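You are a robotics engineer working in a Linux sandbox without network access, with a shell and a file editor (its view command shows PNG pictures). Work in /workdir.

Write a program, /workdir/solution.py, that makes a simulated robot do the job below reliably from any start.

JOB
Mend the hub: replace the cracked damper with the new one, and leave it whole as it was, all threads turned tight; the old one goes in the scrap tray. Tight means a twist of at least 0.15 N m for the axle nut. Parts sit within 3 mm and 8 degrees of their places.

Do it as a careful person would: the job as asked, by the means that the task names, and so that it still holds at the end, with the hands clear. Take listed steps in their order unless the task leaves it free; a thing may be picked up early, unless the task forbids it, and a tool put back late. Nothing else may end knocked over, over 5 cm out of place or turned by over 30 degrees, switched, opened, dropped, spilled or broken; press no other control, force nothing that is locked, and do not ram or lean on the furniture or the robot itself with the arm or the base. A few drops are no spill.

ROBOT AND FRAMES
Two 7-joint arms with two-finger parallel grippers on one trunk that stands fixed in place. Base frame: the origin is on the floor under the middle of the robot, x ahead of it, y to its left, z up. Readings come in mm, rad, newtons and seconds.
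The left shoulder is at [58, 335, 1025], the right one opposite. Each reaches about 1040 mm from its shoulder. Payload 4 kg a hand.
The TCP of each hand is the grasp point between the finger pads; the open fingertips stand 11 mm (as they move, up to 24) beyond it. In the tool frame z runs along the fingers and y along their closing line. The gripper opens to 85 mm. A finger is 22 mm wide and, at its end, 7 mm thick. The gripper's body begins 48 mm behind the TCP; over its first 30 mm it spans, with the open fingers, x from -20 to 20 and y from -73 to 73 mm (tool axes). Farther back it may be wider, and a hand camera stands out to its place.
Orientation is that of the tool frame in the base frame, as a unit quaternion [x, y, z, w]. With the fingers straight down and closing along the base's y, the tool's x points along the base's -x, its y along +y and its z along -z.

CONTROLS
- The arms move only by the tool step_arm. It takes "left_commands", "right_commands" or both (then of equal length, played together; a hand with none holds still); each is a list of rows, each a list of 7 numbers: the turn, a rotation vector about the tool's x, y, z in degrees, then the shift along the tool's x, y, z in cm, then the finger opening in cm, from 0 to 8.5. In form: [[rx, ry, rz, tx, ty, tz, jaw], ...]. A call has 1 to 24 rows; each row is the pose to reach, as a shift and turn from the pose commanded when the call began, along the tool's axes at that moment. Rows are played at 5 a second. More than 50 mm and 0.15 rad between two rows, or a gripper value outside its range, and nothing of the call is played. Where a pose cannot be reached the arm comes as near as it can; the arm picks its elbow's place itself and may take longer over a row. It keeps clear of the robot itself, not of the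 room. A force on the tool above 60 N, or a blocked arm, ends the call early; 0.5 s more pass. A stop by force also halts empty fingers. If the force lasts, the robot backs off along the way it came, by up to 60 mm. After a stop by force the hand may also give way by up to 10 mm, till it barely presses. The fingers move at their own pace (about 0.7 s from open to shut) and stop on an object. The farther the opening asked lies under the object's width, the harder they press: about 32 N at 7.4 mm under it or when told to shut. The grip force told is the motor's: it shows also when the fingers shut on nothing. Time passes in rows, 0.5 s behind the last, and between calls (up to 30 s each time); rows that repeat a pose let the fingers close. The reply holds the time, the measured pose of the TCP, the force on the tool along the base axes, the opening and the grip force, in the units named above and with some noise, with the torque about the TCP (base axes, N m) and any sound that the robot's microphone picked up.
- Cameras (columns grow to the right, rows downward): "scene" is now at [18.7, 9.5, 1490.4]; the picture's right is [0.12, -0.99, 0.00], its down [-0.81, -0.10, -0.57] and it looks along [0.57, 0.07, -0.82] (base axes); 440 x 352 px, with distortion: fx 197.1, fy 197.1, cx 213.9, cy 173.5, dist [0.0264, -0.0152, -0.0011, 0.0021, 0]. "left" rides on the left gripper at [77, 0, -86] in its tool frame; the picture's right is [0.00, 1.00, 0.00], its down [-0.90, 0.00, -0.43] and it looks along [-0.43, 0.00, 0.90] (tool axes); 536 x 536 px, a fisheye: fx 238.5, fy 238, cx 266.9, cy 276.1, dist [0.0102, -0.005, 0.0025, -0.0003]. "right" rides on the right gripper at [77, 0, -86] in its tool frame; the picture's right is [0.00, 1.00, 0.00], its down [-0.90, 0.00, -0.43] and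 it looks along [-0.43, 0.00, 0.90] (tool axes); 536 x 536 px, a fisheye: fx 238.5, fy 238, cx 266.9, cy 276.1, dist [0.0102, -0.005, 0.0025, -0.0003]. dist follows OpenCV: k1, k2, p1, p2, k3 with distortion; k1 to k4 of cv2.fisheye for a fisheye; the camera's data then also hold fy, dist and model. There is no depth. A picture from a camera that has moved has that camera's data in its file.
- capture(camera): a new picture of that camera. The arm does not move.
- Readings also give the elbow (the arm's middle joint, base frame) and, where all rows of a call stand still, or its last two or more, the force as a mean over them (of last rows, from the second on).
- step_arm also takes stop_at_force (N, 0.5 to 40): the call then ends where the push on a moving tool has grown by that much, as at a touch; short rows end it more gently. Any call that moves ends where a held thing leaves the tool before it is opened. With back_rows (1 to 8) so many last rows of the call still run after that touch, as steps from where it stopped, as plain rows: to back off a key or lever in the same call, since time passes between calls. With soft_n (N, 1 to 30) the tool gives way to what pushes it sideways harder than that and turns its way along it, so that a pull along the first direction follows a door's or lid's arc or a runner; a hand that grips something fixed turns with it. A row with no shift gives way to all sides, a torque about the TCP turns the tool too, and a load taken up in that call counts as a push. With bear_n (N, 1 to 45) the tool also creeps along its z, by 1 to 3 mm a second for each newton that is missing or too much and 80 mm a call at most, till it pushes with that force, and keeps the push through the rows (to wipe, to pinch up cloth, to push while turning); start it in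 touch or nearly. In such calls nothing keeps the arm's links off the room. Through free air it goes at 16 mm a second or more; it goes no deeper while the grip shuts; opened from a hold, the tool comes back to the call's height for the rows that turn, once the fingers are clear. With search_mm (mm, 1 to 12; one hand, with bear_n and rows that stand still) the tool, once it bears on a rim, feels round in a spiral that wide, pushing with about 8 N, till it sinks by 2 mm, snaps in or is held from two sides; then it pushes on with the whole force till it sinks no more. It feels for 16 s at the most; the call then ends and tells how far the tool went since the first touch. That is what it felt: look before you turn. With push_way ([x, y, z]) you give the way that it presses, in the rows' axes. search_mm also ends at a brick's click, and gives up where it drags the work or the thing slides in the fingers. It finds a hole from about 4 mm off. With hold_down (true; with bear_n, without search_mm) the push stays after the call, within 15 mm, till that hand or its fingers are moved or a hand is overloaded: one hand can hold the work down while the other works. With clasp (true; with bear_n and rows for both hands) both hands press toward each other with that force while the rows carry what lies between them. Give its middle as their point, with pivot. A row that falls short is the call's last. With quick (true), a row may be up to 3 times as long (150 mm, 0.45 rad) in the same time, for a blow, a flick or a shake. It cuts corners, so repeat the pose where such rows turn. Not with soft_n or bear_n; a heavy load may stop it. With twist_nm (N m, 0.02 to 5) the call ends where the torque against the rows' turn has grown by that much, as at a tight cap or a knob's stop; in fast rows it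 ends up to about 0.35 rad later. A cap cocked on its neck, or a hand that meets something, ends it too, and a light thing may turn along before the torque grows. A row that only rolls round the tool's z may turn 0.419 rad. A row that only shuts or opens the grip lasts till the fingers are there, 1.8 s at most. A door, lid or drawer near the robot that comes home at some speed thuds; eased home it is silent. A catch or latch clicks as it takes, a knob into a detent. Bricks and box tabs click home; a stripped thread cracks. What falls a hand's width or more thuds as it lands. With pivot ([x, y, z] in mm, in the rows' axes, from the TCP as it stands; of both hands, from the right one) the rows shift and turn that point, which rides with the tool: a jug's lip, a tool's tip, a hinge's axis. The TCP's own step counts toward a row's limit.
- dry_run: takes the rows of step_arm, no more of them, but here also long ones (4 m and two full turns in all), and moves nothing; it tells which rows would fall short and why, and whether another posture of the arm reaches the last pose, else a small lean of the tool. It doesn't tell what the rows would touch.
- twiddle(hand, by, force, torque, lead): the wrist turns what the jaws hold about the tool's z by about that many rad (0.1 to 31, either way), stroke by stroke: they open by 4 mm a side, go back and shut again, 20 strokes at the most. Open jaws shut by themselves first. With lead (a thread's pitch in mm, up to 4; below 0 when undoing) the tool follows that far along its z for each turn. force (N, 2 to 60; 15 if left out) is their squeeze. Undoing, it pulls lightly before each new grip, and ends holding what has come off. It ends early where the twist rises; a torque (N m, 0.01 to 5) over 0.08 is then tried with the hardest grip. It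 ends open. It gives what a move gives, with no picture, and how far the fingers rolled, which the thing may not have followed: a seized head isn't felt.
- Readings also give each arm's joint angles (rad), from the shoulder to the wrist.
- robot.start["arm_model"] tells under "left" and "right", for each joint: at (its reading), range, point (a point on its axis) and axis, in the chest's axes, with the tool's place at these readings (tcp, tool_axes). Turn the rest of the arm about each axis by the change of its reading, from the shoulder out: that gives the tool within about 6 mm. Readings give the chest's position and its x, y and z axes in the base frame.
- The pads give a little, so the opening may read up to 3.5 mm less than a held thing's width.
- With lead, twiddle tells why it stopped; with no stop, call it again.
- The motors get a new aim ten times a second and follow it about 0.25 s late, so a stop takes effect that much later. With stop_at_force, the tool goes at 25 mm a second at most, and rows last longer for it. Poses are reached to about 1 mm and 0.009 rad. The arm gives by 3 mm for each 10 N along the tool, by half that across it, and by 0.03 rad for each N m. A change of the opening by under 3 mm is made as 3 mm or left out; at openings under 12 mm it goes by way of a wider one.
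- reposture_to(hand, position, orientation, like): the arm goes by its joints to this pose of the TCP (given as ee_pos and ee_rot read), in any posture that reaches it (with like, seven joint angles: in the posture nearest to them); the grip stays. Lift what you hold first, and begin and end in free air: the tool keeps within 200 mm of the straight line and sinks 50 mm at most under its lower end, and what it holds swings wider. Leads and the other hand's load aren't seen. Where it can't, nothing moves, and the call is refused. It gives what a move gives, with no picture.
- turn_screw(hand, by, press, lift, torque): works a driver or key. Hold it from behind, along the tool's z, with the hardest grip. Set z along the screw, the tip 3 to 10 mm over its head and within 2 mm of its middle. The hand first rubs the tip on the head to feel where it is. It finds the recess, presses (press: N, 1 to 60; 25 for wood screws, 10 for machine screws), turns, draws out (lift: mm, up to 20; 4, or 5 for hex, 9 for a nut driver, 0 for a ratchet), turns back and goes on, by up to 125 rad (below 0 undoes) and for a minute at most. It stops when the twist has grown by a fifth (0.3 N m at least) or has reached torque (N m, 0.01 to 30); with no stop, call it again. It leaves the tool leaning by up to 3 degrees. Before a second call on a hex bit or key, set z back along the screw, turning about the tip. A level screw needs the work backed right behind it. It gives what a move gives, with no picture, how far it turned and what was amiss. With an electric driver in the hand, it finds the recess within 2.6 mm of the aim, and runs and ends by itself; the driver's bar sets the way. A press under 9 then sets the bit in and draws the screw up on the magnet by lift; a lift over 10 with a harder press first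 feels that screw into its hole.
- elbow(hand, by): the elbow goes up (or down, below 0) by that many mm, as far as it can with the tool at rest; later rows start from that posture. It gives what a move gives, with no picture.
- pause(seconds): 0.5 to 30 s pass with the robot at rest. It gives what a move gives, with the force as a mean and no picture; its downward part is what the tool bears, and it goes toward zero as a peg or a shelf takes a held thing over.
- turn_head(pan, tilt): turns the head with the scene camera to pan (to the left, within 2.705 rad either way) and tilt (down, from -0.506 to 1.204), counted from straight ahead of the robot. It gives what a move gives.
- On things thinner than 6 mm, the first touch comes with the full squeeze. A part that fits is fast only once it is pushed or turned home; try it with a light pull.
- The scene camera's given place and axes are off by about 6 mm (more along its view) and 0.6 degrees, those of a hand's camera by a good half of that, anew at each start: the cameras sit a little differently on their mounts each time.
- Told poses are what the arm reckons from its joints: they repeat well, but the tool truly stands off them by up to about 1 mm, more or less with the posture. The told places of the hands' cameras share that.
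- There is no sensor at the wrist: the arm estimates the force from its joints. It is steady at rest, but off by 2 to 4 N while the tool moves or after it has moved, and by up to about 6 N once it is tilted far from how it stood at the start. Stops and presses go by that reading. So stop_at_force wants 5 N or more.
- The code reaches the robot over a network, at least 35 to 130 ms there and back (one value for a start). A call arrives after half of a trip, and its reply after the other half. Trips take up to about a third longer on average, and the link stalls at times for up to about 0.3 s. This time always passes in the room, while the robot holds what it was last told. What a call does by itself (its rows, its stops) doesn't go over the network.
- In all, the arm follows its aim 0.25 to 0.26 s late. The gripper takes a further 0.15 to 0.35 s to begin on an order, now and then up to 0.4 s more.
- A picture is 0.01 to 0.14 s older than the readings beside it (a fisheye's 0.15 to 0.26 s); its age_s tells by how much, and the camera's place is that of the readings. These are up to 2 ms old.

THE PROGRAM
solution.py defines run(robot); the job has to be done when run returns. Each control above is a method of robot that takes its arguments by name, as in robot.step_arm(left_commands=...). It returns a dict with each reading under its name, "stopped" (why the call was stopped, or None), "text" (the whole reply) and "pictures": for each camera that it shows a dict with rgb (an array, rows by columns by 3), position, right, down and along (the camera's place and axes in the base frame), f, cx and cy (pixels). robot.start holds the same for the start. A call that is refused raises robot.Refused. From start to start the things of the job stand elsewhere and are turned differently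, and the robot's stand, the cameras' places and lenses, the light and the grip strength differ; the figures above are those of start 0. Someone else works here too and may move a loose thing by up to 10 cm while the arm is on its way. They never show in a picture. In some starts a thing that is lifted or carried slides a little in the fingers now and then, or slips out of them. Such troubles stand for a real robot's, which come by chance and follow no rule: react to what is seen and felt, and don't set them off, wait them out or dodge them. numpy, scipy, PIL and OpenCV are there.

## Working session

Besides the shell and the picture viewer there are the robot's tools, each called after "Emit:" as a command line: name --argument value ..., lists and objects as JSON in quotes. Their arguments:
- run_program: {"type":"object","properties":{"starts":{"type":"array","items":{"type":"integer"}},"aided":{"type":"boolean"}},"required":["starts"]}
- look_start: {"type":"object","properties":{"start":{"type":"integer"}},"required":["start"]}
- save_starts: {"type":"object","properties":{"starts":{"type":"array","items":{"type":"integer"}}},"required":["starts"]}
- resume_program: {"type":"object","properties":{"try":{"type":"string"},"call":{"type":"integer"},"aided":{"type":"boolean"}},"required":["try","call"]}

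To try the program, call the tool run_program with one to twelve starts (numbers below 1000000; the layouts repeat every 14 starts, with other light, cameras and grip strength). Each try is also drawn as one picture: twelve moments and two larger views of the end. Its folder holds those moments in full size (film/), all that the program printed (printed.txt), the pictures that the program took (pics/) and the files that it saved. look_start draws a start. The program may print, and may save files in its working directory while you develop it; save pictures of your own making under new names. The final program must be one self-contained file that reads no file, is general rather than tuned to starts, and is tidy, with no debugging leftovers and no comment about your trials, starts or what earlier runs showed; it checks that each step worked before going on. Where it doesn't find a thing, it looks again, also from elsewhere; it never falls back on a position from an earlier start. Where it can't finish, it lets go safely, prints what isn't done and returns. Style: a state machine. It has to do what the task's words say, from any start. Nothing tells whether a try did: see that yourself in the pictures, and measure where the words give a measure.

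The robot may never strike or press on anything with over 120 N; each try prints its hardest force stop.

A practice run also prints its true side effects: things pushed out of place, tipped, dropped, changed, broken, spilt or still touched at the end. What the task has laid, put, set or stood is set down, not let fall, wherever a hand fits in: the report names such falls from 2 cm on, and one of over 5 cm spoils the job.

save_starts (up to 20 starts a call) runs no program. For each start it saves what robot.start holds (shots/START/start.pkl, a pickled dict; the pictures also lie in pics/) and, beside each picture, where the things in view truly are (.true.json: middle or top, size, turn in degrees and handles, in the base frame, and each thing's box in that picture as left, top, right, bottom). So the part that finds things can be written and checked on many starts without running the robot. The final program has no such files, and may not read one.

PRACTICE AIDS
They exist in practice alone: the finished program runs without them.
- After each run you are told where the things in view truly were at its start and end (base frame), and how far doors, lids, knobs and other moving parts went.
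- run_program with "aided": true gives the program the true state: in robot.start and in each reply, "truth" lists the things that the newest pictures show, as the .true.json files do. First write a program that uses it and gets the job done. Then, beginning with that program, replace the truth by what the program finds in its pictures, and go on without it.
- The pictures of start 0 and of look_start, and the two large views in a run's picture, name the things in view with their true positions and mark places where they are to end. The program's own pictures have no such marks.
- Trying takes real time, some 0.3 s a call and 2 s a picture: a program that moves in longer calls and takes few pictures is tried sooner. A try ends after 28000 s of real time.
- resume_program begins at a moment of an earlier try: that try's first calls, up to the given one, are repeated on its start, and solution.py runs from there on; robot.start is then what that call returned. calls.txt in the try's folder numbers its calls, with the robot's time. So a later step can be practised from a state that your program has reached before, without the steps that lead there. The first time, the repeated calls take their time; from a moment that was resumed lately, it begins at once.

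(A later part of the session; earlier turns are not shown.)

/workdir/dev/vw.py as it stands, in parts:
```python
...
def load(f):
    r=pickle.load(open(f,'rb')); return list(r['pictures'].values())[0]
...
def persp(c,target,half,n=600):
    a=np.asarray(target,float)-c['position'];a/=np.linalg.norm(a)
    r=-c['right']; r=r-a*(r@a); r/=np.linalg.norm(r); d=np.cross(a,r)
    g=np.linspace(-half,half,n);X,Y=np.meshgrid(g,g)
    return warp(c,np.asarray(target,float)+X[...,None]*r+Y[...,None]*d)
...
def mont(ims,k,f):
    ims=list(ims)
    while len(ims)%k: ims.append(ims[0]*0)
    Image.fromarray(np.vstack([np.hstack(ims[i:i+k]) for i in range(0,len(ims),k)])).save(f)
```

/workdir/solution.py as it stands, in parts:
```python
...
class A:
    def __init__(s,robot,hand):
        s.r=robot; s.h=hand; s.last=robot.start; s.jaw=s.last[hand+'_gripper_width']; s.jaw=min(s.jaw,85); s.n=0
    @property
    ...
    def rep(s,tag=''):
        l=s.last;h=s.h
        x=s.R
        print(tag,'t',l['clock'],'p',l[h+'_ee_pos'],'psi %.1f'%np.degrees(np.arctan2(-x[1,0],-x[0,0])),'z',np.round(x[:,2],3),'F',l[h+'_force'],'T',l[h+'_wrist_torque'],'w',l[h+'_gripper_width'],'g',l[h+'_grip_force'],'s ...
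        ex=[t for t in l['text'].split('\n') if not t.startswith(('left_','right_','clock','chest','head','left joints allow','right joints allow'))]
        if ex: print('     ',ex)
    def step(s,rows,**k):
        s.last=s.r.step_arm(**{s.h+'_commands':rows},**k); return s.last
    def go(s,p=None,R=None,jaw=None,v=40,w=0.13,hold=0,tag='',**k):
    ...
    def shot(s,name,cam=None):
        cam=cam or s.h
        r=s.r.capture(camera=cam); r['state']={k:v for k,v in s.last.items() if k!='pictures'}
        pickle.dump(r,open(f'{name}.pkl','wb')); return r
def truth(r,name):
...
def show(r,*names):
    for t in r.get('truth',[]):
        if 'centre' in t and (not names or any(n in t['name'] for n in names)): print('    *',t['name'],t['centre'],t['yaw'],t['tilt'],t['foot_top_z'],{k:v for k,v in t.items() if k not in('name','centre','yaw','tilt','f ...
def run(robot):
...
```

```bash
cd /workdir; rm -rf runs/007_start0/.link; cat > dev/lib1.py <<'E'
import numpy as np, pickle, json, time
from scipy.spatial.transform import Rotation as Rot
class Guard:
    """Ends a test after too many calls or too much real time."""
    def __init__(s,r,calls=400,secs=900): s._r=r; s._n=calls; s._t=time.time()+secs; s.start=r.start; s.Refused=r.Refused
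    def __getattr__(s,k):
        f=getattr(s._r,k)
        def g(**kw):
            s._n-=1
            if s._n<0 or time.time()>s._t: raise SystemExit('watchdog')
            return f(**kw)
        return g
def down(psi, pitch=0.0):
    c,s=np.cos(np.radians(psi)),np.sin(np.radians(psi))
    R=np.array([[-c,-s,0],[-s,c,0],[0,0,-1.0]])
    return R@Rot.from_euler('y',pitch,degrees=True).as_matrix()
def wrap(a,p=360): return (a+p/2)%p-p/2
class A:
    def __init__(s,robot,hand,jaw=None):
        s.r=robot; s.h=hand; s.last=robot.start; s.jaw=min(s.last[hand+'_gripper_width'],85) if jaw is None else jaw
        s.sg=-1 if hand=='left' else 1; s.sh=np.array([60,-330*s.sg])
        s.cp=s.p; s.cR=s.R; s.var=1.; s.pitch=0
    p=property(lambda s: np.array(s.last[s.h+'_ee_pos'],float))
    R=property(lambda s: Rot.from_quat(s.last[s.h+'_ee_rot']).as_matrix())
    j=property(lambda s: s.last[s.h+'_joint angles'])
    F=property(lambda s: np.array(s.last[s.h+'_force']))
    w=property(lambda s: s.last[s.h+'_gripper_width'])
    @staticmethod
    def yaw(R): return np.degrees(np.arctan2(-R[0,1],R[1,1]))
    psi=property(lambda s: s.yaw(s.cR))
    def az(s,p): return np.degrees(np.arctan2(p[1]-s.sh[1],p[0]-s.sh[0]))
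    def rep(s,tag=''):
        l=s.last;h=s.h;x=s.R
        print(tag,'t',l['clock'],'p',l[h+'_ee_pos'],'e',np.round(s.p-s.cp,1),'psi %.1f'%s.yaw(x),np.round(x[:2,2]*1000),'F',l[h+'_force'],'T',l[h+'_wrist_torque'],'w',l[h+'_gripper_width'],'g',l[h+'_grip_force'],'j3,7',s.j[2],s.j[6])
        ex=[t[:230] for t in l['text'].split('\n') if not t.startswith(('left_','right_','clock','chest','head','left joints allow','right joints allow'))]
        if ex: print('     ',ex)
    def sync(s): s.cp=s.p; s.cR=s.R; s.var=1.
    def learn(s):
        if np.linalg.norm(s.p-s.cp)>4: return s.sync()
        g=s.var/(s.var+1); s.var=s.var*(1-g)+.01
        s.cp=s.cp+g*(s.p-s.cp); s.cR=s.cR@Rot.from_rotvec(g*Rot.from_matrix(s.cR.T@s.R).as_rotvec()).as_matrix()
    def step(s,rows,**k):
        s.last=s.r.step_arm(**{s.h+'_commands':rows},**k); return s.last
    def go(s,p=None,psi=None,pitch=0,jaw=None,v=40,w=7,hold=0,tag=None,free=True,near=False,**k):
        p=s.cp if p is None else np.array(p,float)
        if jaw is not None: s.jaw=jaw
        p0=s.cp; a0=s.psi; b0=s.pitch
        da=0 if psi is None else wrap(psi-a0)
        if psi is not None and not near:
            j7=np.degrees(s.j[6])+s.sg*(da-(s.az(p)-s.az(p0)))
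            da+=s.sg*(wrap(j7)-j7)
        n=int(max(1,np.ceil(np.linalg.norm(p-p0)/v),np.ceil(np.hypot(da,pitch-b0)/w)))
        way=[(p0+(p-p0)*i/n,down(a0+da*i/n,b0+(pitch-b0)*i/n)) for i in range(1,n+1)]
        way+=[way[-1]]*hold; s.pitch=pitch
        for i in range(0,len(way),24):
            rows=[[*map(float,Rot.from_matrix(s.cR.T@R).as_rotvec(degrees=True)),*map(float,s.cR.T@(q-s.cp)/10),s.jaw/10] for q,R in way[i:i+24]]
            s.step(rows,**k); s.cp,s.cR=way[i:i+24][-1]
            if s.last['stopped'] or 'out of reach' in s.last['text']:
                s.rep('STOP '+(tag or '')); 
                if 'out of reach' in s.last['text']: raise SystemExit('out of reach')
                s.cp=np.array([s.cp[0],s.cp[1],s.p[2]]) if np.hypot(*(s.cp-s.p)[:2])<3 else s.p
                s.var=max(s.var,.5); return s.last
        if tag: s.rep('go '+tag)
        if free and not k: s.learn()
        return s.last
    def grip(s,jaw,tag=None):
        s.jaw=jaw; s.step([[0,0,0,0,0,0,jaw/10]])
        if tag: s.rep('grip '+tag)
    def shot(s,name,cam=None):
        r=s.r.capture(camera=cam or s.h); r['state']={k:v for k,v in s.last.items() if k!='pictures'}
        pickle.dump(r,open(f'{name}.pkl','wb')); return r
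def show(r,*names):
    for t in r.get('truth',[]):
        if 'centre' in t and any(n in t['name'] for n in names): print('    *',t['name'],t['centre'],t['yaw'],t['tilt'],t['foot_top_z'],t['size'])
def truth(r,name):
    return [t for t in r.get('truth',[]) if t['name']==name and 'centre' in t]
H=np.array([627,-12,0.]); u=np.array([.7071,.7071,0]); v=np.array([-.7071,.7071,0])
def Z(P,z): return np.array([P[0],P[1],z],float)
E
cat > dev/e3.py <<'E'
def run(robot):
    robot=Guard(robot,120,600)
    a=A(robot,'left',0)
    a.go(a.p+[0,0,25],v=5)
    a.go(Z(H,935),45,tag='unwind'); show(a.shot('nutheld'),'nut')
    def park(P,zexp,opening,name):
        a.go(Z(P,935),45); a.go(Z(P,zexp+8),45)
        a.go(Z(P,zexp-6),45,v=1.5,stop_at_force=6,tag='set down')
        a.grip(opening); a.go(Z(P,800),45);show(a.shot('p'+name),name); a.go(Z(P,935),45)
    park(H+150*v-190*u,768,40,'nut')
    a.go(Z(H,935),45); a.go(Z(H,868),45,hold=1,tag='at');a.shot('s0'); a.grip(0,'spacer')
    a.go(Z(H,872),45,v=1,hold=2,tag='pull');
    a.go(Z(H,935),45,v=10,tag='up'); show(a.shot('spacerheld'),'spacer')
    park(H+150*v-130*u,768,40,'spacer')
    a.go(Z(H,935),45,jaw=56); a.go(Z(H,855),45,hold=1,tag='at');a.shot('d0'); a.grip(0,'shield')
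    a.go(Z(H,859),45,v=1,hold=2,tag='pull');
    a.go(Z(H,935),45,v=10,tag='up'); show(a.shot('shieldheld'),'shield')
    park(H+150*v-70*u,765,56,'shield')
    a.go(Z(H,935),45,jaw=62); a.shot('c00'); a.go(Z(H,841),45,hold=1,tag='at');a.shot('c0'); a.grip(0,'carrier')
    a.go(Z(H,845),45,v=1,hold=2,tag='pull');
    a.go(Z(H,855),45,v=1,hold=2,tag='pull');
    a.go(Z(H,945),45,v=10,hold=2,tag='up'); show(a.shot('carrierheld'),'carrier','damper')
    l=A(robot,'right'); l.last=a.last
    l.go(Z(H-190*u-150*v,900),30); l.go(Z(H-130*u-90*v,830),60,-35); show(l.shot('side'),'damper')
E
cat dev/lib1.py dev/e3.py > solution.py; cat > dev/log.sh <<'E'
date; d=$(ls -d /workdir/runs/*|tail -${1:-1}|head -1); echo $d; cut -c1-${2:-220} $d/printed.txt
E
```

```text
(no output)
```

Emit:
resume_program --try "runs/006_start0" --call 33 --aided true

```text
start 0: the program ran to its end; ended at 310 s after 52 calls; force stops 0; side effects: rh carrier is still touched; picture: runs/008_start0/film.png
truly, at the start (base frame, mm): damper middle [526.0, 91.0, 752.0], turned -132.0 degrees; sprocket carrier middle [627.0, -12.0, 809.0], turned -45.0 degrees; dust shield middle [627.0, -12.0, 835.0], turned -45.0 degrees; axle spacer middle [627.0, -12.0, 850.0], turned -45.0 degrees; axle nut middle [627.0, -12.0, 866.0], turned -45.0 degrees; scrap tray top [497.0, -68.0, 744.0], turned 79.0 degrees; scrap tray middle [497.0, -68.0, 753.0], turned 79.0 degrees
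truly, at the end (base frame, mm): damper middle [660.0, -12.0, 790.0], turned -45.0 degrees; damper middle [627.0, 21.0, 790.0], turned -45.0 degrees; damper middle [526.0, 91.0, 752.0], turned -132.0 degrees; damper middle [627.0, -45.0, 790.0], turned -45.0 degrees; sprocket carrier middle [627.0, -13.0, 914.0], turned -45.0 degrees; dust shield middle [472.0, 44.0, 745.0], turned -45.0 degrees; axle spacer middle [429.0, 2.0, 749.0], turned -45.0 degrees; axle nut middle [387.0, -41.0, 747.0], turned 135.0 degrees; cracked damper middle [594.0, -12.0, 790.0], turned -45.0 degrees; scrap tray top [513.0, -84.0, 744.0], turned 78.0 degrees; scrap tray middle [513.0, -84.0, 753.0], turned 78.0 degrees; leaflet middle [765.0, 119.0, 873.0], turned -47.0 degrees; red tape measure middle [928.0, -126.0, 749.0], turned -20.0 degrees; blue t-shirt middle [987.0, -380.0, 765.0], its own corners (two of the hem, then the upper outer ends) [[950.0, -396.0, 742.0], [1014.0, -402.0, 779.0], [1079.0, -440.0, 758.0], [877.0, -342.0, 741.0]], the middle of its top edge [1110.0, -333.0, 745.0], 22% lying open
. -1.] F [0.1, -0.3, 0.2] T [0.08, -0.19, -0.03] w 56.3 g 0.0 j3,7 -0.342 1.681
grip shield t 270.8 p [627.2, -11.9, 855.2] e [ 0.2 -0.   0.2] psi 45.0 [0. 0.] F [0.1, -0.4, 0.0] T [0.16, -0.07, -0.02] w 40.0 g 31.8 j3,7 -0.342 1.679
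go pull t 272.7 p [627.6, -11.8, 859.4] e [0.6 0.2 0.4] psi 45.0 [0. 0.] F [-0.1, -1.2, 0.3] T [0.16, -0.07, 0.04] w 40.0 g 31.4 j3,7 -0.342 1.681
go up t 274.8 p [626.5, -12.3, 935.5] e [-0.5 -0.3  0.5] psi 45.0 [-2. -1.] F [-0.4, -0.7, 0.2] T [0.18, -0.14, 0.01] w 40.0 g 31.6 j3,7 -0.347 1.707
    * dust shield [627.0, -13.0, 915.0] -45.0 0 [910.0, 921.0] [40.0, 40.0, 10.0]
STOP set down t 280.6 p [471.5, 44.1, 764.8] e [ 0.1 -0.5  5.8] psi 45.0 [4. 2.] F [0.3, -0.5, 0.5] T [0.2, -0.06, 0.01] w 40.0 g 32.3 j3,7 -0.307 1.457
      ["stopped in row 9 (left hand): the force on the tool changed by as much as was asked; the commanded pose now lies on the row's line, as far along as the tool got"]
    * dust shield [472.0, 44.0, 745.0] -45.0 0 [740.0, 750.0] [40.0, 40.0, 10.0]
go at t 287.1 p [627.0, -11.8, 840.7] e [ 0.   0.2 -0.3] psi 45.0 [-2. -1.] F [-1.0, -1.5, -0.1] T [0.28, -0.28, 0.02] w 62.3 g 0.1 j3,7 -0.354 1.669
grip carrier t 288.8 p [626.9, -11.9, 840.7] e [-0.1  0.1 -0.2] psi 45.0 [-2. -1.] F [-0.8, -1.5, 0.0] T [0.28, -0.28, 0.02] w 46.1 g 31.2 j3,7 -0.354 1.669
go pull t 290.8 p [627.3, -11.7, 842.8] e [ 0.3  0.3 -2.2] psi 45.0 [-2. -1.] F [-0.7, -1.8, -5.6] T [0.24, -0.16, -0.01] w 46.1 g 31.0 j3,7 -0.354 1.672
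go pull t 293.9 p [627.3, -11.7, 855.3] e [0.3 0.3 0.3] psi 45.0 [-2. -1.] F [-0.4, -2.2, -5.7] T [0.29, -0.18, 0.07] w 46.1 g 31.3 j3,7 -0.356 1.674
go up t 296.7 p [626.8, -12.6, 945.1] e [-0.2 -0.6  0.1] psi 45.0 [-2. -1.] F [-0.5, -1.5, -5.7] T [0.35, -0.17, 0.01] w 46.1 g 31.7 j3,7 -0.361 1.707
    * damper [526.0, 91.0, 752.0] -132.0 0 [740.0, 764.0] [28.0, 28.0, 24.0]
    * damper [627.0, -45.0, 790.0] -45.0 0 [778.0, 802.0] [28.0, 28.0, 24.0]
    * sprocket carrier [627.0, -13.0, 914.0] -45.0 0 [893.0, 935.0] [142.0, 142.0, 42.0]
    * cracked damper [594.0, -12.0, 790.0] -45.0 0 [778.0, 802.0] [28.0, 28.0, 24.0]
    * damper [660.0, -12.0, 790.0] -45.0 0 [778.0, 802.0] [28.0, 28.0, 24.0]
    * damper [627.0, 21.0, 790.0] -45.0 0 [778.0, 802.0] [28.0, 28.0, 24.0]
    * damper [526.0, 91.0, 752.0] -132.0 0 [740.0, 764.0] [28.0, 28.0, 24.0]
    * damper [627.0, -45.0, 790.0] -45.0 0 [778.0, 802.0] [28.0, 28.0, 24.0]
    * cracked damper [594.0, -12.0, 790.0] -45.0 0 [778.0, 802.0] [28.0, 28.0, 24.0]
```

```bash
sh /workdir/dev/log.sh
```

```text
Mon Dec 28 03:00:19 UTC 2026
/workdir/runs/008_start0
go unwind t 239.7 p [626.9, -11.6, 934.2] e [-0.1  0.4 -0.8] psi 45.4 [-2. -1.] F [-0.2, -1.5, -0.3] T [0.29, -0.2, -0.01] w 18.8 g 31.9 j3,7 -0.353 1.7
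    * axle nut [627.0, -12.0, 912.0] 135.0 0 [906.0, 919.0] [26.0, 26.0, 13.0]
STOP set down t 245.6 p [387.1, -40.3, 768.7] e [ 0.5 -0.   6.7] psi 44.9 [-2. -1.] F [-0.7, -0.8, 0.3] T [0.07, -0.15, 0.09] w 18.8 g 32.1 j3,7 -0.335 1.203
      ["stopped in row 9 (left hand): the force on the tool changed by as much as was asked; the commanded pose now lies on the row's line, as far along as the tool got"]
    * axle nut [387.0, -41.0, 747.0] 135.0 0 [740.0, 753.0] [26.0, 26.0, 13.0]
go at t 252.3 p [627.0, -11.3, 867.8] e [ 0.   0.7 -0.2] psi 44.9 [4. 6.] F [-2.1, -1.6, -0.4] T [0.3, -0.38, 0.1] w 40.3 g 0.1 j3,7 -0.379 1.667
grip spacer t 253.7 p [626.8, -11.5, 868.7] e [-0.2  0.4  0.7] psi 44.9 [2. 5.] F [-1.9, -1.8, -0.6] T [0.38, -0.34, 0.07] w 22.9 g 31.2 j3,7 -0.379 1.667
go pull t 255.6 p [626.9, -12.3, 872.2] e [-0.1 -0.3  0.2] psi 44.9 [2. 5.] F [-1.6, -1.3, -0.8] T [0.29, -0.25, 0.08] w 22.9 g 31.4 j3,7 -0.379 1.667
go up t 257.7 p [627.0, -12.3, 935.0] e [ 0.  -0.3  0. ] psi 44.9 [2. 5.] F [-1.3, -2.1, -1.0] T [0.3, -0.2, 0.07] w 22.9 g 31.9 j3,7 -0.382 1.695
    * axle spacer [627.0, -13.0, 916.0] -45.0 0 [907.0, 926.0] [23.0, 23.0, 19.0]
STOP set down t 263.1 p [428.7, 1.9, 768.2] e [-0.3 -0.2  6.2] psi 44.9 [-2. -1.] F [-1.0, -1.7, 0.9] T [0.27, -0.27, 0.12] w 22.9 g 31.7 j3,7 -0.339 1.316
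      ["stopped in row 9 (left hand): the force on the tool changed by as much as was asked; the commanded pose now lies on the row's line, as far along as the tool got"]
    * axle spacer [429.0, 2.0, 749.0] -45.0 0 [740.0, 759.0] [23.0, 23.0, 19.0]
go at t 269.4 p [626.9, -11.4, 855.0] e [-0.1  0.6  0. ] psi 45.0 [-2. -1.] F [0.1, -0.3, 0.2] T [0.08, -0.19, -0.03] w 56.3 g 0.0 j3,7 -0.342 1.681
grip shield t 270.8 p [627.2, -11.9, 855.2] e [ 0.2 -0.   0.2] psi 45.0 [0. 0.] F [0.1, -0.4, 0.0] T [0.16, -0.07, -0.02] w 40.0 g 31.8 j3,7 -0.342 1.679
go pull t 272.7 p [627.6, -11.8, 859.4] e [0.6 0.2 0.4] psi 45.0 [0. 0.] F [-0.1, -1.2, 0.3] T [0.16, -0.07, 0.04] w 40.0 g 31.4 j3,7 -0.342 1.681
go up t 274.8 p [626.5, -12.3, 935.5] e [-0.5 -0.3  0.5] psi 45.0 [-2. -1.] F [-0.4, -0.7, 0.2] T [0.18, -0.14, 0.01] w 40.0 g 31.6 j3,7 -0.347 1.707
    * dust shield [627.0, -13.0, 915.0] -45.0 0 [910.0, 921.0] [40.0, 40.0, 10.0]
STOP set down t 280.6 p [471.5, 44.1, 764.8] e [ 0.1 -0.5  5.8] psi 45.0 [4. 2.] F [0.3, -0.5, 0.5] T [0.2, -0.06, 0.01] w 40.0 g 32.3 j3,7 -0.307 1.457
      ["stopped in row 9 (left hand): the force on the tool changed by as much as was asked; the commanded pose now lies on the row's line, as far along as the tool got"]
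    * dust shield [472.0, 44.0, 745.0] -45.0 0 [740.0, 750.0] [40.0, 40.0, 10.0]
go at t 287.1 p [627.0, -11.8, 840.7] e [ 0.   0.2 -0.3] psi 45.0 [-2. -1.] F [-1.0, -1.5, -0.1] T [0.28, -0.28, 0.02] w 62.3 g 0.1 j3,7 -0.354 1.669
grip carrier t 288.8 p [626.9, -11.9, 840.7] e [-0.1  0.1 -0.2] psi 45.0 [-2. -1.] F [-0.8, -1.5, 0.0] T [0.28, -0.28, 0.02] w 46.1 g 31.2 j3,7 -0.354 1.669
go pull t 290.8 p [627.3, -11.7, 842.8] e [ 0.3  0.3 -2.2] psi 45.0 [-2. -1.] F [-0.7, -1.8, -5.6] T [0.24, -0.16, -0.01] w 46.1 g 31.0 j3,7 -0.354 1.672
go pull t 293.9 p [627.3, -11.7, 855.3] e [0.3 0.3 0.3] psi 45.0 [-2. -1.] F [-0.4, -2.2, -5.7] T [0.29, -0.18, 0.07] w 46.1 g 31.3 j3,7 -0.356 1.674
go up t 296.7 p [626.8, -12.6, 945.1] e [-0.2 -0.6  0.1] psi 45.0 [-2. -1.] F [-0.5, -1.5, -5.7] T [0.35, -0.17, 0.01] w 46.1 g 31.7 j3,7 -0.361 1.707
    * damper [526.0, 91.0, 752.0] -132.0 0 [740.0, 764.0] [28.0, 28.0, 24.0]
    * damper [627.0, -45.0, 790.0] -45.0 0 [778.0, 802.0] [28.0, 28.0, 24.0]
    * sprocket carrier [627.0, -13.0, 914.0] -45.0 0 [893.0, 935.0] [142.0, 142.0, 42.0]
    * cracked damper [594.0, -12.0, 790.0] -45.0 0 [778.0, 802.0] [28.0, 28.0, 24.0]
    * damper [660.0, -12.0, 790.0] -45.0 0 [778.0, 802.0] [28.0, 28.0, 24.0]
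    * damper [627.0, 21.0, 790.0] -45.0 0 [778.0, 802.0] [28.0, 28.0, 24.0]
    * damper [526.0, 91.0, 752.0] -132.0 0 [740.0, 764.0] [28.0, 28.0, 24.0]
    * damper [627.0, -45.0, 790.0] -45.0 0 [778.0, 802.0] [28.0, 28.0, 24.0]
    * cracked damper [594.0, -12.0, 790.0] -45.0 0 [778.0, 802.0] [28.0, 28.0, 24.0]
```

```bash
cd /workdir; python3 - <<'E'
import sys; sys.path.insert(0,'dev')
from vw import *
R='runs/008_start0/'
L=lambda n:load(R+n+'.pkl')
ims=[cv2.resize(L(n)['rgb'][::-1,::-1],(500,500)) for n in ['nutheld','carrierheld','side']]
ims+=[persp(L('side'),[627,-12,850],100,500),persp(L('side'),[627,-12,800],60,500),persp(L('side'),[627,-12,900],60,500)]
ims+=[persp(L('nutheld'),[627,-12,885],50,500),persp(L('spacerheld'),[627,-12,885],50,500),persp(L('shieldheld'),[627,-12,885],50,500)]
mont(ims,3,'dev/o.png')
E
```

```text
(no output)
```

View /workdir/dev/o.png

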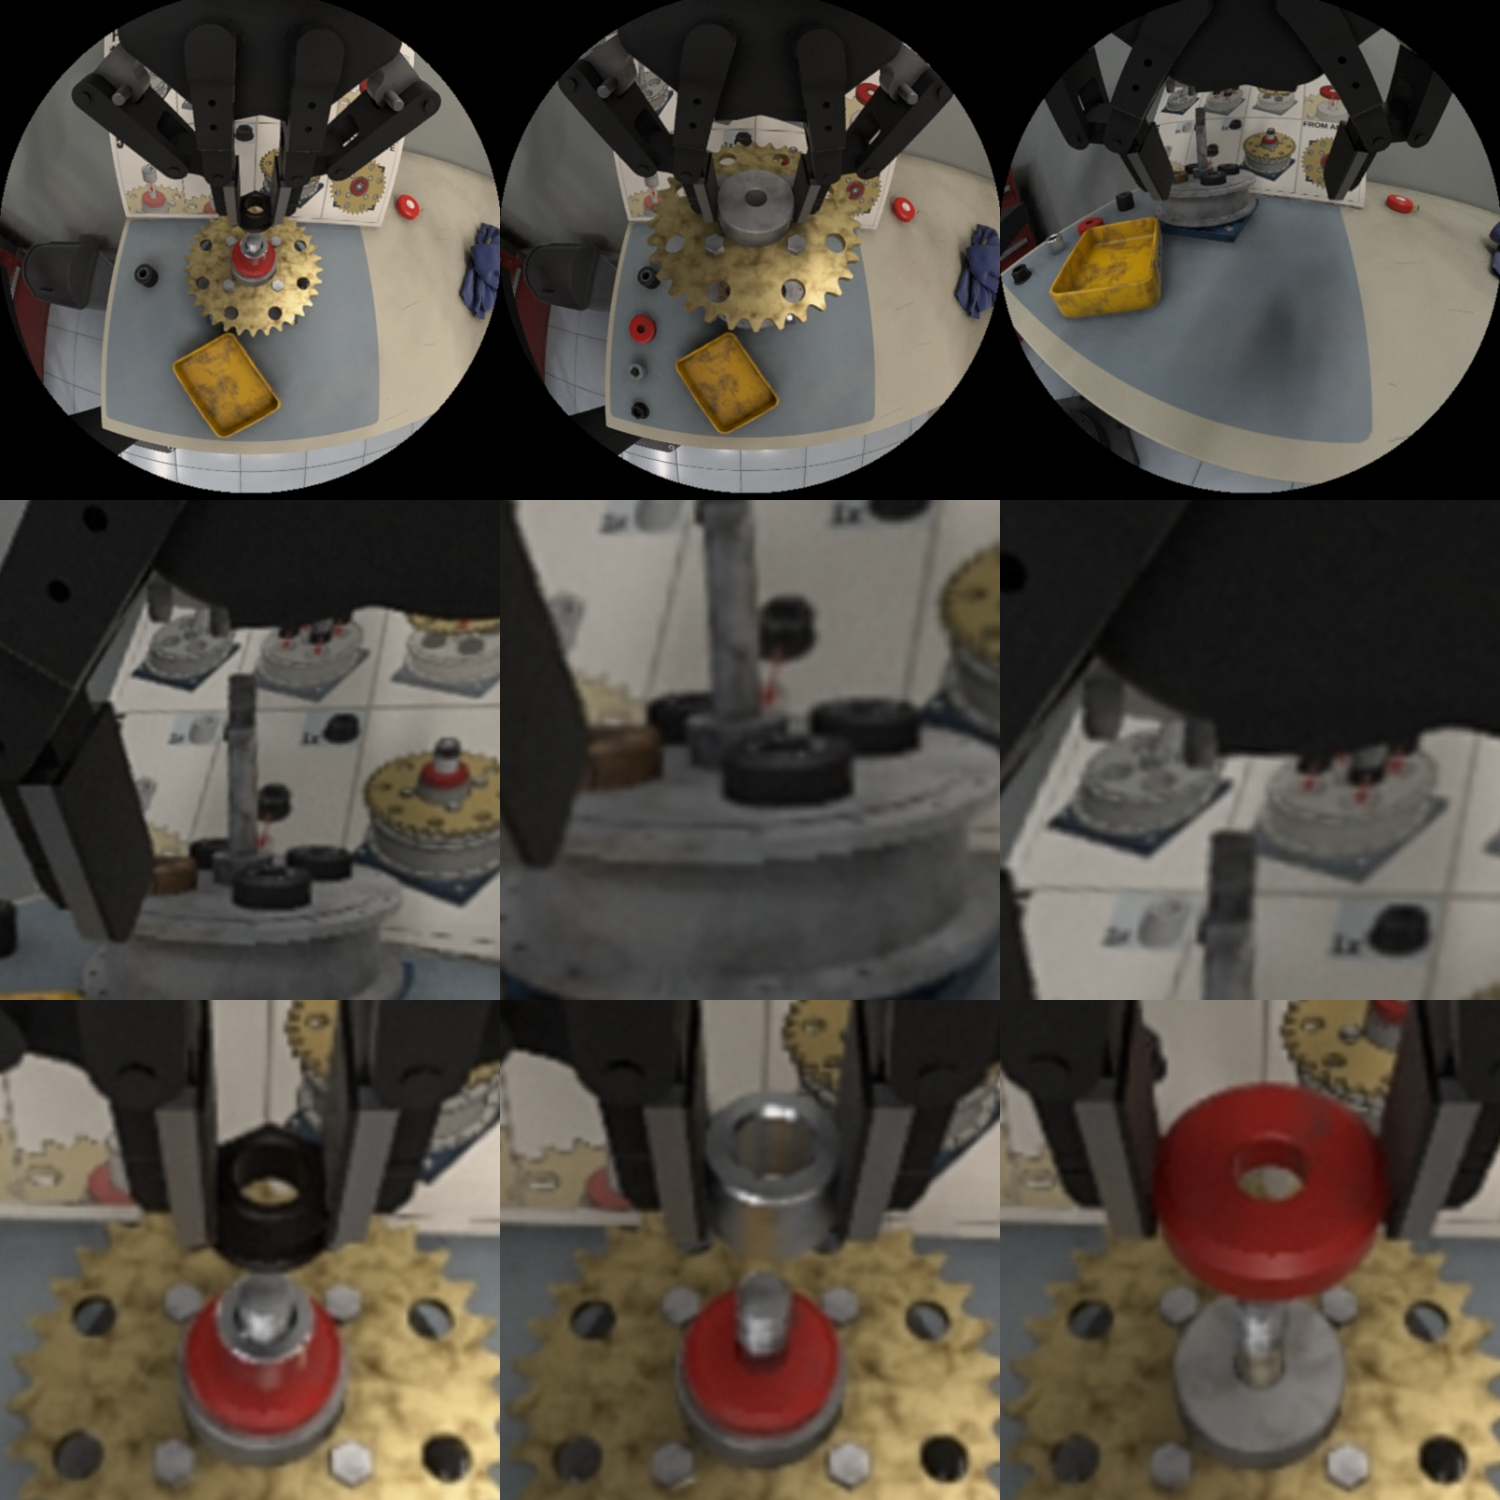

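```bash
cd /workdir; cat > dev/e4.py <<'E'
def run(robot):
    robot=Guard(robot,150,700)
    l=A(robot,'left',0); a=A(robot,'right',85); a.pitch=-35
    l.go([480,330,950],45); a.last=l.last
    a.go(Z(H-130*u-90*v,930),0); 
    a.go(Z(H,920),0); a.shot('o0'); a.go(Z(H,920)+[60,0,0],0); a.shot('o1')
    C=np.array([594,-12,0.])
    a.go(Z(C,920),0,jaw=42); a.go(Z(C,840),0,hold=1); a.shot('o2')
    a.go(Z(C,812),0,v=3,stop_at_force=6,tag='touch hub')
    a.go(Z(C,a.p[2]+2),0,hold=1,tag='at'); a.grip(0,'old')
    z=a.cp[2]
    for dz in (3,6,10,20): a.go(Z(C,z+dz),0,v=1,hold=2,tag='pull',free=False)
    a.go(Z(C,900),0,v=15); show(a.shot('oldheld'),'cracked')
    T=np.array([513,-84,0.])
    a.go(Z(T,900),0); a.shot('tray'); a.go(Z(T,795),-12); a.go(Z(T,775),-12,v=1.5,stop_at_force=6,tag='tray'); a.grip(40); a.go(Z(T,900),0); show(a.shot('intray'),'cracked')
    a.go(Z(H,920),0); a.shot('o3')
    N=np.array([526,91,0.])
    a.go(Z(N,920),0,jaw=44); a.go(Z(N,820),0); a.shot('n0'); a.go(Z(N,z-38),0,hold=1,tag='at'); a.grip(0,'new'); a.go(Z(N,900),0); a.go(Z(C,900),0); a.shot('n1')
    a.go(Z(C,z+20),0,hold=1,tag='above'); show(a.shot('n2'),'damper')
    a.go(Z(C,z-4),0,v=1.5,stop_at_force=8,tag='ins')
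    a.go(Z(C,z-4),0,v=1.5,hold=2,free=False,tag='push'); show(a.shot('n3'),'damper')
    a.grip(40); a.go(Z(C,920),0); show(a.shot('n4'),'damper')
    a.go([400,-330,1000],0)
    l.last=a.last
    l.go(Z(H,945),45); l.go(Z(H,932),45,hold=1,tag='above'); show(l.shot('c1'),'carrier')
    l.go(Z(H,910),45,v=1.5,stop_at_force=8,tag='axle')
    l.go(Z(H,836),45,v=3,stop_at_force=8,tag='home'); show(l.shot('c2'),'carrier')
E
cat dev/lib1.py dev/e4.py > solution.py
```

```text
(no output)
```

Emit:
resume_program --try "runs/008_start0" --call 84 --aided true

```text
start 0: the program crashed; ended at 317 s after 3 calls; force stops 0; side effects: rh carrier is still touched; picture: runs/009_start0/film.png
truly, at the start (base frame, mm): damper middle [526.0, 91.0, 752.0], turned -132.0 degrees; sprocket carrier middle [627.0, -12.0, 809.0], turned -45.0 degrees; dust shield middle [627.0, -12.0, 835.0], turned -45.0 degrees; axle spacer middle [627.0, -12.0, 850.0], turned -45.0 degrees; axle nut middle [627.0, -12.0, 866.0], turned -45.0 degrees; scrap tray top [497.0, -68.0, 744.0], turned 79.0 degrees; scrap tray middle [497.0, -68.0, 753.0], turned 79.0 degrees
truly, at the end (base frame, mm): damper middle [660.0, -12.0, 790.0], turned -45.0 degrees; damper middle [627.0, 21.0, 790.0], turned -45.0 degrees; damper middle [526.0, 91.0, 752.0], turned -132.0 degrees; damper middle [627.0, -45.0, 790.0], turned -45.0 degrees; sprocket carrier middle [480.0, 329.0, 919.0], turned -45.0 degrees; dust shield middle [472.0, 44.0, 745.0], turned -55.0 degrees; axle spacer middle [429.0, 2.0, 749.0], turned -45.0 degrees; axle nut middle [387.0, -41.0, 747.0], turned 135.0 degrees; cracked damper middle [594.0, -12.0, 790.0], turned -45.0 degrees; scrap tray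 top [513.0, -84.0, 744.0], turned 78.0 degrees; scrap tray middle [513.0, -84.0, 753.0], turned 78.0 degrees; leaflet middle [765.0, 119.0, 873.0], turned -47.0 degrees; red tape measure middle [928.0, -126.0, 749.0], turned -20.0 degrees
STOP  t 316.8 p [621.2, -41.5, 922.3] e [ -5.8 -29.5   2.3] psi 0.1 [4. 6.] F [0.4, -1.2, 0.2] T [0.26, 0.2, -0.06] w 85.3 g 0.0 j3,7 1.845 -3.056
      ['right hand out of reach, approached as far as the arm can: row 4 (row 4: joint 7 at its end (1 is at the shoulder); short by 30.0 mm and 0.0 rad)']
out of reach
```

```bash
tail -4 /workdir/runs/008_start0/calls.txt; sh /workdir/dev/log.sh | head -28
```

```text
82 302.3 s step_arm
83 307.7 s step_arm
84 309.7 s step_arm
85 309.7 s capture
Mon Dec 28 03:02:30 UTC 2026
/workdir/runs/009_start0
STOP  t 316.8 p [621.2, -41.5, 922.3] e [ -5.8 -29.5   2.3] psi 0.1 [4. 6.] F [0.4, -1.2, 0.2] T [0.26, 0.2, -0.06] w 85.3 g 0.0 j3,7 1.845 -3.056
      ['right hand out of reach, approached as far as the arm can: row 4 (row 4: joint 7 at its end (1 is at the shoulder); short by 30.0 mm and 0.0 rad)']
out of reach
```

```bash
cd /workdir; python3 - <<'E'
s=open('dev/e4.py').read()
s=s.replace("a.go(Z(H-130*u-90*v,930),0); ","a.go(Z(H-130*u-90*v,930),None); a.go(Z(H-130*u-90*v,930),180,tag='turned');")
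import re
s=re.sub(r"\),0(,|\))",r"),180\1",s).replace("a.go([400,-330,1000],0)","a.go([400,-330,1000],180)").replace("[60,0,0],0)","[-60,0,0],180)").replace("),-12","),168")
open('dev/e4.py','w').write(s); print(s[:700])
E
cat dev/lib1.py dev/e4.py > solution.py
```

```text
def run(robot):
    robot=Guard(robot,150,700)
    l=A(robot,'left',0); a=A(robot,'right',85); a.pitch=-35
    l.go([480,330,950],45); a.last=l.last
    a.go(Z(H-130*u-90*v,930),None); a.go(Z(H-130*u-90*v,930),180,tag='turned');
    a.go(Z(H,920),180); a.shot('o0'); a.go(Z(H,920)+[-60,0,0],180); a.shot('o1')
    C=np.array([594,-12,0.])
    a.go(Z(C,920),180,jaw=42); a.go(Z(C,840),180,hold=1); a.shot('o2')
    a.go(Z(C,812),180,v=3,stop_at_force=6,tag='touch hub')
    a.go(Z(C,a.p[2]+2),180,hold=1,tag='at'); a.grip(0,'old')
    z=a.cp[2]
    for dz in (3,6,10,20): a.go(Z(C,z+dz),180,v=1,hold=2,tag='pull',free=False)
    a.go(Z(C,900),180,v=15); show(a.shot('oldheld'),'cracked')
    T=np.arra
```

Emit:
resume_program --try "runs/008_start0" --call 84 --aided true

```text
start 0: the program ran to its end; ended at 381 s after 52 calls; force stops 0; side effects: rh carrier is still touched; picture: runs/010_start0/film.png
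truly, at the start (base frame, mm): damper middle [526.0, 91.0, 752.0], turned -132.0 degrees; sprocket carrier middle [627.0, -12.0, 809.0], turned -45.0 degrees; dust shield middle [627.0, -12.0, 835.0], turned -45.0 degrees; axle spacer middle [627.0, -12.0, 850.0], turned -45.0 degrees; axle nut middle [627.0, -12.0, 866.0], turned -45.0 degrees; scrap tray top [497.0, -68.0, 744.0], turned 79.0 degrees; scrap tray middle [497.0, -68.0, 753.0], turned 79.0 degrees
truly, at the end (base frame, mm): damper middle [594.0, -12.0, 790.0], turned -132.0 degrees; sprocket carrier middle [627.0, -12.0, 810.0], turned -45.0 degrees; dust shield middle [472.0, 44.0, 745.0], turned -55.0 degrees; axle spacer middle [429.0, 2.0, 749.0], turned -45.0 degrees; axle nut middle [387.0, -41.0, 747.0], turned 135.0 degrees; cracked damper middle [514.0, -84.0, 756.0], turned -57.0 degrees; scrap tray top [513.0, -84.0, 744.0], turned 78.0 degrees; scrap tray middle [513.0, -84.0, 753.0], turned 78.0 degrees; leaflet middle [765.0, 119.0, 873.0], turned -47.0 degrees; red tape measure middle [928.0, -126.0, 749.0], turned -20.0 degrees
F [0.7, -1.2, 1.1] T [0.12, 0.27, -0.06] w 24.9 g 31.8 j3,7 1.262 -0.143
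go above t 355.9 p [594.6, -12.0, 836.3] e [0.6 0.  0.3] psi -179.9 [2. 0.] F [0.3, 0.5, -0.7] T [0.09, -0.01, -0.13] w 24.9 g 31.2 j3,7 1.309 0.044
    * damper [660.0, -12.0, 790.0] -45.0 0 [778.0, 802.0] [28.0, 28.0, 24.0]
    * damper [627.0, 21.0, 790.0] -45.0 0 [778.0, 802.0] [28.0, 28.0, 24.0]
    * damper [594.0, -12.0, 810.0] -132.0 0 [798.0, 822.0] [28.0, 28.0, 24.0]
    * damper [627.0, -45.0, 790.0] -45.0 0 [778.0, 802.0] [28.0, 28.0, 24.0]
    * cracked damper [514.0, -84.0, 756.0] -57.0 0 [744.0, 768.0] [28.0, 28.0, 24.0]
STOP ins t 360.2 p [594.0, -11.9, 816.3] e [0.  0.1 4.3] psi -179.9 [0. 0.] F [-0.3, 0.1, 0.9] T [0.07, 0.09, 0.06] w 24.9 g 31.2 j3,7 1.285 0.052
      ["stopped in row 17 (right hand): the force on the tool changed by as much as was asked; the commanded pose now lies on the row's line, as far along as the tool got"]
go push t 361.7 p [594.1, -11.9, 816.3] e [0.1 0.1 4.3] psi -179.9 [0. 0.] F [-2.1, -0.7, 7.1] T [0.03, 0.15, 0.06] w 24.9 g 32.0 j3,7 1.283 0.051
    * damper [660.0, -12.0, 790.0] -45.0 0 [778.0, 802.0] [28.0, 28.0, 24.0]
    * damper [627.0, 21.0, 790.0] -45.0 0 [778.0, 802.0] [28.0, 28.0, 24.0]
    * damper [594.0, -12.0, 790.0] -132.0 0 [778.0, 802.0] [28.0, 28.0, 24.0]
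    * damper [627.0, -45.0, 790.0] -45.0 0 [778.0, 802.0] [28.0, 28.0, 24.0]
    * cracked damper [514.0, -84.0, 756.0] -57.0 0 [744.0, 768.0] [28.0, 28.0, 24.0]
    * damper [660.0, -12.0, 790.0] -45.0 0 [778.0, 802.0] [28.0, 28.0, 24.0]
    * damper [627.0, 21.0, 790.0] -45.0 0 [778.0, 802.0] [28.0, 28.0, 24.0]
    * damper [594.0, -12.0, 790.0] -132.0 0 [778.0, 802.0] [28.0, 28.0, 24.0]
    * damper [627.0, -45.0, 790.0] -45.0 0 [778.0, 802.0] [28.0, 28.0, 24.0]
    * cracked damper [514.0, -84.0, 756.0] -57.0 0 [744.0, 768.0] [28.0, 28.0, 24.0]
go above t 371.0 p [626.8, -11.8, 931.9] e [-0.2  0.2 -0.1] psi 45.0 [0. 0.] F [-1.2, -1.5, -6.1] T [0.28, -0.36, -0.03] w 46.1 g 31.8 j3,7 -0.398 1.688
    * sprocket carrier [627.0, -12.0, 900.0] -45.0 0 [879.0, 921.0] [142.0, 142.0, 42.0]
go axle t 375.3 p [626.2, -11.6, 909.5] e [-0.8  0.4 -0.5] psi 45.0 [ 4. -0.] F [0.3, -2.3, -6.2] T [0.39, -0.24, 0.09] w 46.1 g 31.8 j3,7 -0.398 1.676
go home t 381.4 p [626.7, -11.7, 841.4] e [-0.3  0.3  5.4] psi 45.0 [0. 0.] F [-2.3, 0.1, 5.8] T [0.27, -0.23, 0.07] w 46.1 g 31.7 j3,7 -0.387 1.655
    * sprocket carrier [627.0, -12.0, 810.0] -45.0 0 [788.0, 831.0] [142.0, 142.0, 42.0]
```

```bash
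sh /workdir/dev/log.sh | head -20
```

```text
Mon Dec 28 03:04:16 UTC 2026
/workdir/runs/010_start0
go turned t 318.0 p [598.5, -167.7, 929.9] e [-0.2 -0.1 -0.1] psi -179.9 [-2.  6.] F [0.4, -0.3, -0.5] T [0.13, 0.16, -0.13] w 85.3 g 0.0 j3,7 1.395 0.363
go touch hub t 325.5 p [594.6, -11.7, 814.0] e [0.6 0.3 2. ] psi -179.9 [2. 2.] F [0.5, -0.8, 3.1] T [0.11, 0.14, -0.06] w 42.3 g 0.6 j3,7 1.29 0.056
go at t 326.4 p [593.8, -12.1, 816.0] e [-0.2 -0.1  0. ] psi -179.9 [2. 0.] F [0.9, -0.5, -0.1] T [0.1, 0.15, -0.12] w 42.3 g 0.0 j3,7 1.292 0.054
grip old t 328.1 p [594.0, -12.0, 816.2] e [0.  0.  0.2] psi -179.9 [0. 0.] F [0.8, -0.6, 0.0] T [0.09, 0.17, -0.12] w 24.9 g 31.4 j3,7 1.292 0.054
go pull t 329.8 p [593.9, -11.8, 819.3] e [-0.1  0.2  0.3] psi -179.9 [0. 0.] F [0.1, -0.5, -1.0] T [0.09, 0.05, -0.13] w 24.9 g 32.0 j3,7 1.292 0.052
go pull t 331.4 p [594.0, -11.8, 822.0] e [0.  0.2 0. ] psi -179.9 [0. 0.] F [0.1, -0.5, -1.0] T [0.14, 0.1, -0.11] w 24.9 g 32.0 j3,7 1.292 0.051
go pull t 333.1 p [593.9, -11.7, 826.5] e [-0.1  0.3  0.5] psi -179.9 [0. 0.] F [-0.5, -0.8, -0.8] T [0.18, 0.01, -0.24] w 24.9 g 32.1 j3,7 1.293 0.047
go pull t 336.1 p [594.2, -11.4, 835.9] e [ 0.2  0.6 -0.1] psi -179.9 [0. 0.] F [-0.5, -0.7, -0.5] T [0.11, -0.02, -0.12] w 24.9 g 32.2 j3,7 1.314 0.044
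    * cracked damper [595.0, -12.0, 874.0] -45.0 0 [862.0, 886.0] [28.0, 28.0, 24.0]
STOP tray t 343.4 p [513.2, -83.6, 782.3] e [0.2 0.4 7.3] psi 168.1 [ 4. -2.] F [-0.4, -0.6, 0.9] T [0.16, 0.13, 0.03] w 24.9 g 31.6 j3,7 1.333 0.168
      ["stopped in row 13 (right hand): the force on the tool changed by as much as was asked; the commanded pose now lies on the row's line, as far along as the tool got"]
    * cracked damper [514.0, -84.0, 756.0] -57.0 0 [744.0, 768.0] [28.0, 28.0, 24.0]
go at t 350.8 p [526.3, 91.3, 778.0] e [0.3 0.3 0. ] psi 180.0 [-2.  6.] F [1.0, -0.8, 0.5] T [0.19, 0.28, -0.06] w 44.4 g 0.2 j3,7 1.262 -0.143
grip new t 352.0 p [526.4, 91.3, 778.2] e [0.4 0.3 0.2] psi 180.0 [-2.  6.] F [0.7, -1.2, 1.1] T [0.12, 0.27, -0.06] w 24.9 g 31.8 j3,7 1.262 -0.143
go above t 355.9 p [594.6, -12.0, 836.3] e [0.6 0.  0.3] psi -179.9 [2. 0.] F [0.3, 0.5, -0.7] T [0.09, -0.01, -0.13] w 24.9 g 31.2 j3,7 1.309 0.044
    * damper [660.0, -12.0, 790.0] -45.0 0 [778.0, 802.0] [28.0, 28.0, 24.0]
    * damper [627.0, 21.0, 790.0] -45.0 0 [778.0, 802.0] [28.0, 28.0, 24.0]
    * damper [594.0, -12.0, 810.0] -132.0 0 [798.0, 822.0] [28.0, 28.0, 24.0]
```

```bash
cd /workdir; tail -2 runs/010_start0/calls.txt; cat > dev/e5.py <<'E'
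def run(robot):
    robot=Guard(robot,220,900)
    a=A(robot,'left',0)
    a.go(Z(H,841.4),45,hold=1,free=False);a.grip(60); a.go(Z(H,930),45); a.shot('c3')
    def fetch(P,z,opening,name):
        a.go(Z(P,930),45,jaw=opening); a.go(Z(P,820),45,hold=1); a.shot('f'+name); a.go(Z(P,z),45,hold=1); a.grip(0,name); a.go(Z(P,930),45); a.go(Z(H,930),45)
    def probe(zrim,offs,depth=5):
        for o in offs:
            a.go(Z(H+o,zrim+4),45,hold=1); a.go(Z(H+o,zrim-depth),45,v=1,stop_at_force=7,hold=1,tag=f'off {o}')
        a.go(Z(H,zrim+4),45)
    offs=[np.array(o) for o in ([1,0,0],[0,-1.5,0],[-2,0,0],[0,3,0])]
    fetch([472,44],765,56,'shield'); a.shot('hs')
    probe(897.5,offs)
    a.go(Z(H+[2,-2,0],900),45); a.go(Z(H+[2,-2,0],890),45,v=1,stop_at_force=6,tag='rim')
    a.step([[0,0,0,0,0,0,0]]*2,bear_n=8,search_mm=4); a.rep('search'); a.sync(); show(a.shot('x'),'shield')
    a.go(Z(H,850),45,v=3,stop_at_force=6,tag='home'); a.grip(56); a.go(Z(H,930),45); show(a.shot('x'),'shield')
    fetch([429,2],768,40,'spacer'); a.shot('hp')
    probe(900.5,offs)
    a.go(Z(H,862),45,v=3,stop_at_force=6,tag='home'); a.grip(40); a.go(Z(H,930),45); show(a.shot('x'),'spacer')
    fetch([387,-41],768,40,'nut'); a.shot('hn')
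    probe(900.5,offs,8)
    a.go(Z(H,890),45,v=1,stop_at_force=6,tag='home'); show(a.shot('hn2'),'nut')
    for k in range(5):
        a.last=robot.twiddle(hand='left',by=31,force=20,torque=0.4,lead=1.25); a.rep('tw')
        show(a.shot(f'n{k+1}'),'nut')
        if a.last['stopped']: break
E
cat dev/lib1.py dev/e5.py > solution.py
```

```text
135 381.4 s step_arm
136 381.4 s capture
```

Emit:
resume_program --try "runs/010_start0" --call 135 --aided true

```text
start 0: the program ran to its end; ended at 663 s after 75 calls; force stops 0; side effects: none; picture: runs/011_start0/film.png
truly, at the start (base frame, mm): damper middle [526.0, 91.0, 752.0], turned -132.0 degrees; sprocket carrier middle [627.0, -12.0, 809.0], turned -45.0 degrees; dust shield middle [627.0, -12.0, 835.0], turned -45.0 degrees; axle spacer middle [627.0, -12.0, 850.0], turned -45.0 degrees; axle nut middle [627.0, -12.0, 866.0], turned -45.0 degrees; scrap tray top [497.0, -68.0, 744.0], turned 79.0 degrees; scrap tray middle [497.0, -68.0, 753.0], turned 79.0 degrees
truly, at the end (base frame, mm): damper middle [594.0, -12.0, 790.0], turned -132.0 degrees; sprocket carrier middle [627.0, -12.0, 809.0], turned -45.0 degrees; dust shield middle [627.0, -13.0, 835.0], turned -56.0 degrees; axle spacer middle [627.0, -13.0, 850.0], turned -45.0 degrees; axle nut middle [627.0, -12.0, 866.0], turned 107.0 degrees; cracked damper middle [514.0, -84.0, 756.0], turned -57.0 degrees; scrap tray top [513.0, -84.0, 744.0], turned 78.0 degrees; leaflet middle [765.0, 119.0, 873.0], turned -47.0 degrees; scrap tray middle [513.0, -84.0, 753.0], turned 78.0 degrees; red tape measure middle [928.0, -126.0, 749.0], turned -20.0 degrees
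 axle spacer [627.0, -13.0, 850.0] -45.0 0 [840.0, 859.0] [23.0, 23.0, 19.0]
grip nut t 459.2 p [387.1, -41.3, 768.1] e [ 0.1 -0.1  0.3] psi 45.0 [2. 1.] F [-1.3, -1.6, -0.7] T [0.26, -0.24, -0.01] w 18.8 g 31.9 j3,7 -0.387 1.147
STOP off [1 0 0] t 466.6 p [627.0, -12.1, 895.1] e [-1.  -0.1  2.6] psi 44.9 [-4.  0.] F [-3.9, -0.6, 1.3] T [0.25, -0.27, 0.12] w 18.8 g 31.7 j3,7 -0.44 1.662
      ["stopped in row 11 (left hand): the force on the tool changed by as much as was asked; the commanded pose now lies on the row's line, as far along as the tool got"]
go off [ 0.  -1.5  0. ] t 470.9 p [627.1, -12.2, 895.4] e [0.1 1.3 2.9] psi 45.0 [-3.  3.] F [-1.8, 1.3, 4.6] T [0.48, -0.12, 0.09] w 18.8 g 32.1 j3,7 -0.436 1.662
go off [-2  0  0] t 475.0 p [626.7, -12.2, 895.4] e [ 1.7 -0.2  2.9] psi 45.0 [2. 1.] F [1.3, -1.5, 4.0] T [0.26, -0.22, 0.09] w 18.8 g 32.0 j3,7 -0.436 1.656
STOP off [0 3 0] t 478.4 p [627.8, -9.0, 902.5] e [ 0.8  0.  10. ] psi 45.3 [0. 0.] F [-1.8, -1.7, -0.2] T [0.25, -0.33, 0.06] w 18.8 g 31.7 j3,7 -0.436 1.662
      ["stopped in row 9 (left hand): the force on the tool changed by as much as was asked; the commanded pose now lies on the row's line, as far along as the tool got"]
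STOP home t 482.3 p [626.7, -12.0, 895.6] e [-0.3  0.   5.6] psi 45.3 [0. 0.] F [-1.5, -2.0, -0.1] T [0.35, -0.18, 0.02] w 18.8 g 31.9 j3,7 -0.435 1.655
      ["stopped in row 13 (left hand): the force on the tool changed by as much as was asked; the commanded pose now lies on the row's line, as far along as the tool got"]
    * axle nut [627.0, -12.0, 873.0] 135.0 0 [867.0, 880.0] [26.0, 26.0, 13.0]
tw t 541.2 p [627.5, -11.6, 892.8] e [ 0.5  0.4 -2.8] psi -24.5 [-2.  0.] F [-2.2, -1.6, 0.9] T [0.29, -0.44, 0.09] w 29.3 g 0.1 j3,7 -0.583 2.826
      ['fingers rolled: 13.788', 'strokes: 5']
    * axle nut [627.0, -12.0, 871.0] 66.0 0 [864.0, 877.0] [26.0, 26.0, 13.0]
tw t 612.0 p [627.4, -11.5, 889.2] e [ 0.4  0.5 -6.4] psi -24.5 [13. -5.] F [-0.6, -1.4, -0.3] T [0.27, -0.21, 0.06] w 29.3 g 0.1 j3,7 -0.576 2.815
      ['fingers rolled: 15.708', 'strokes: 6']
    * axle nut [627.0, -12.0, 868.0] -114.0 0 [861.0, 874.0] [26.0, 26.0, 13.0]
tw t 663.4 p [627.3, -10.7, 887.9] e [ 0.3  1.3 -7.7] psi 74.9 [18. -7.] F [-1.0, -1.4, -0.3] T [0.31, -0.19, 0.1] w 29.3 g 0.1 j3,7 -0.264 1.19
      ['fingers rolled: 8.308', 'strokes: 5', 'stopped: the twist at the wrist rose to the torque asked for']
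    * axle nut [627.0, -12.0, 866.0] 107.0 0 [859.0, 872.0] [26.0, 26.0, 13.0]
```

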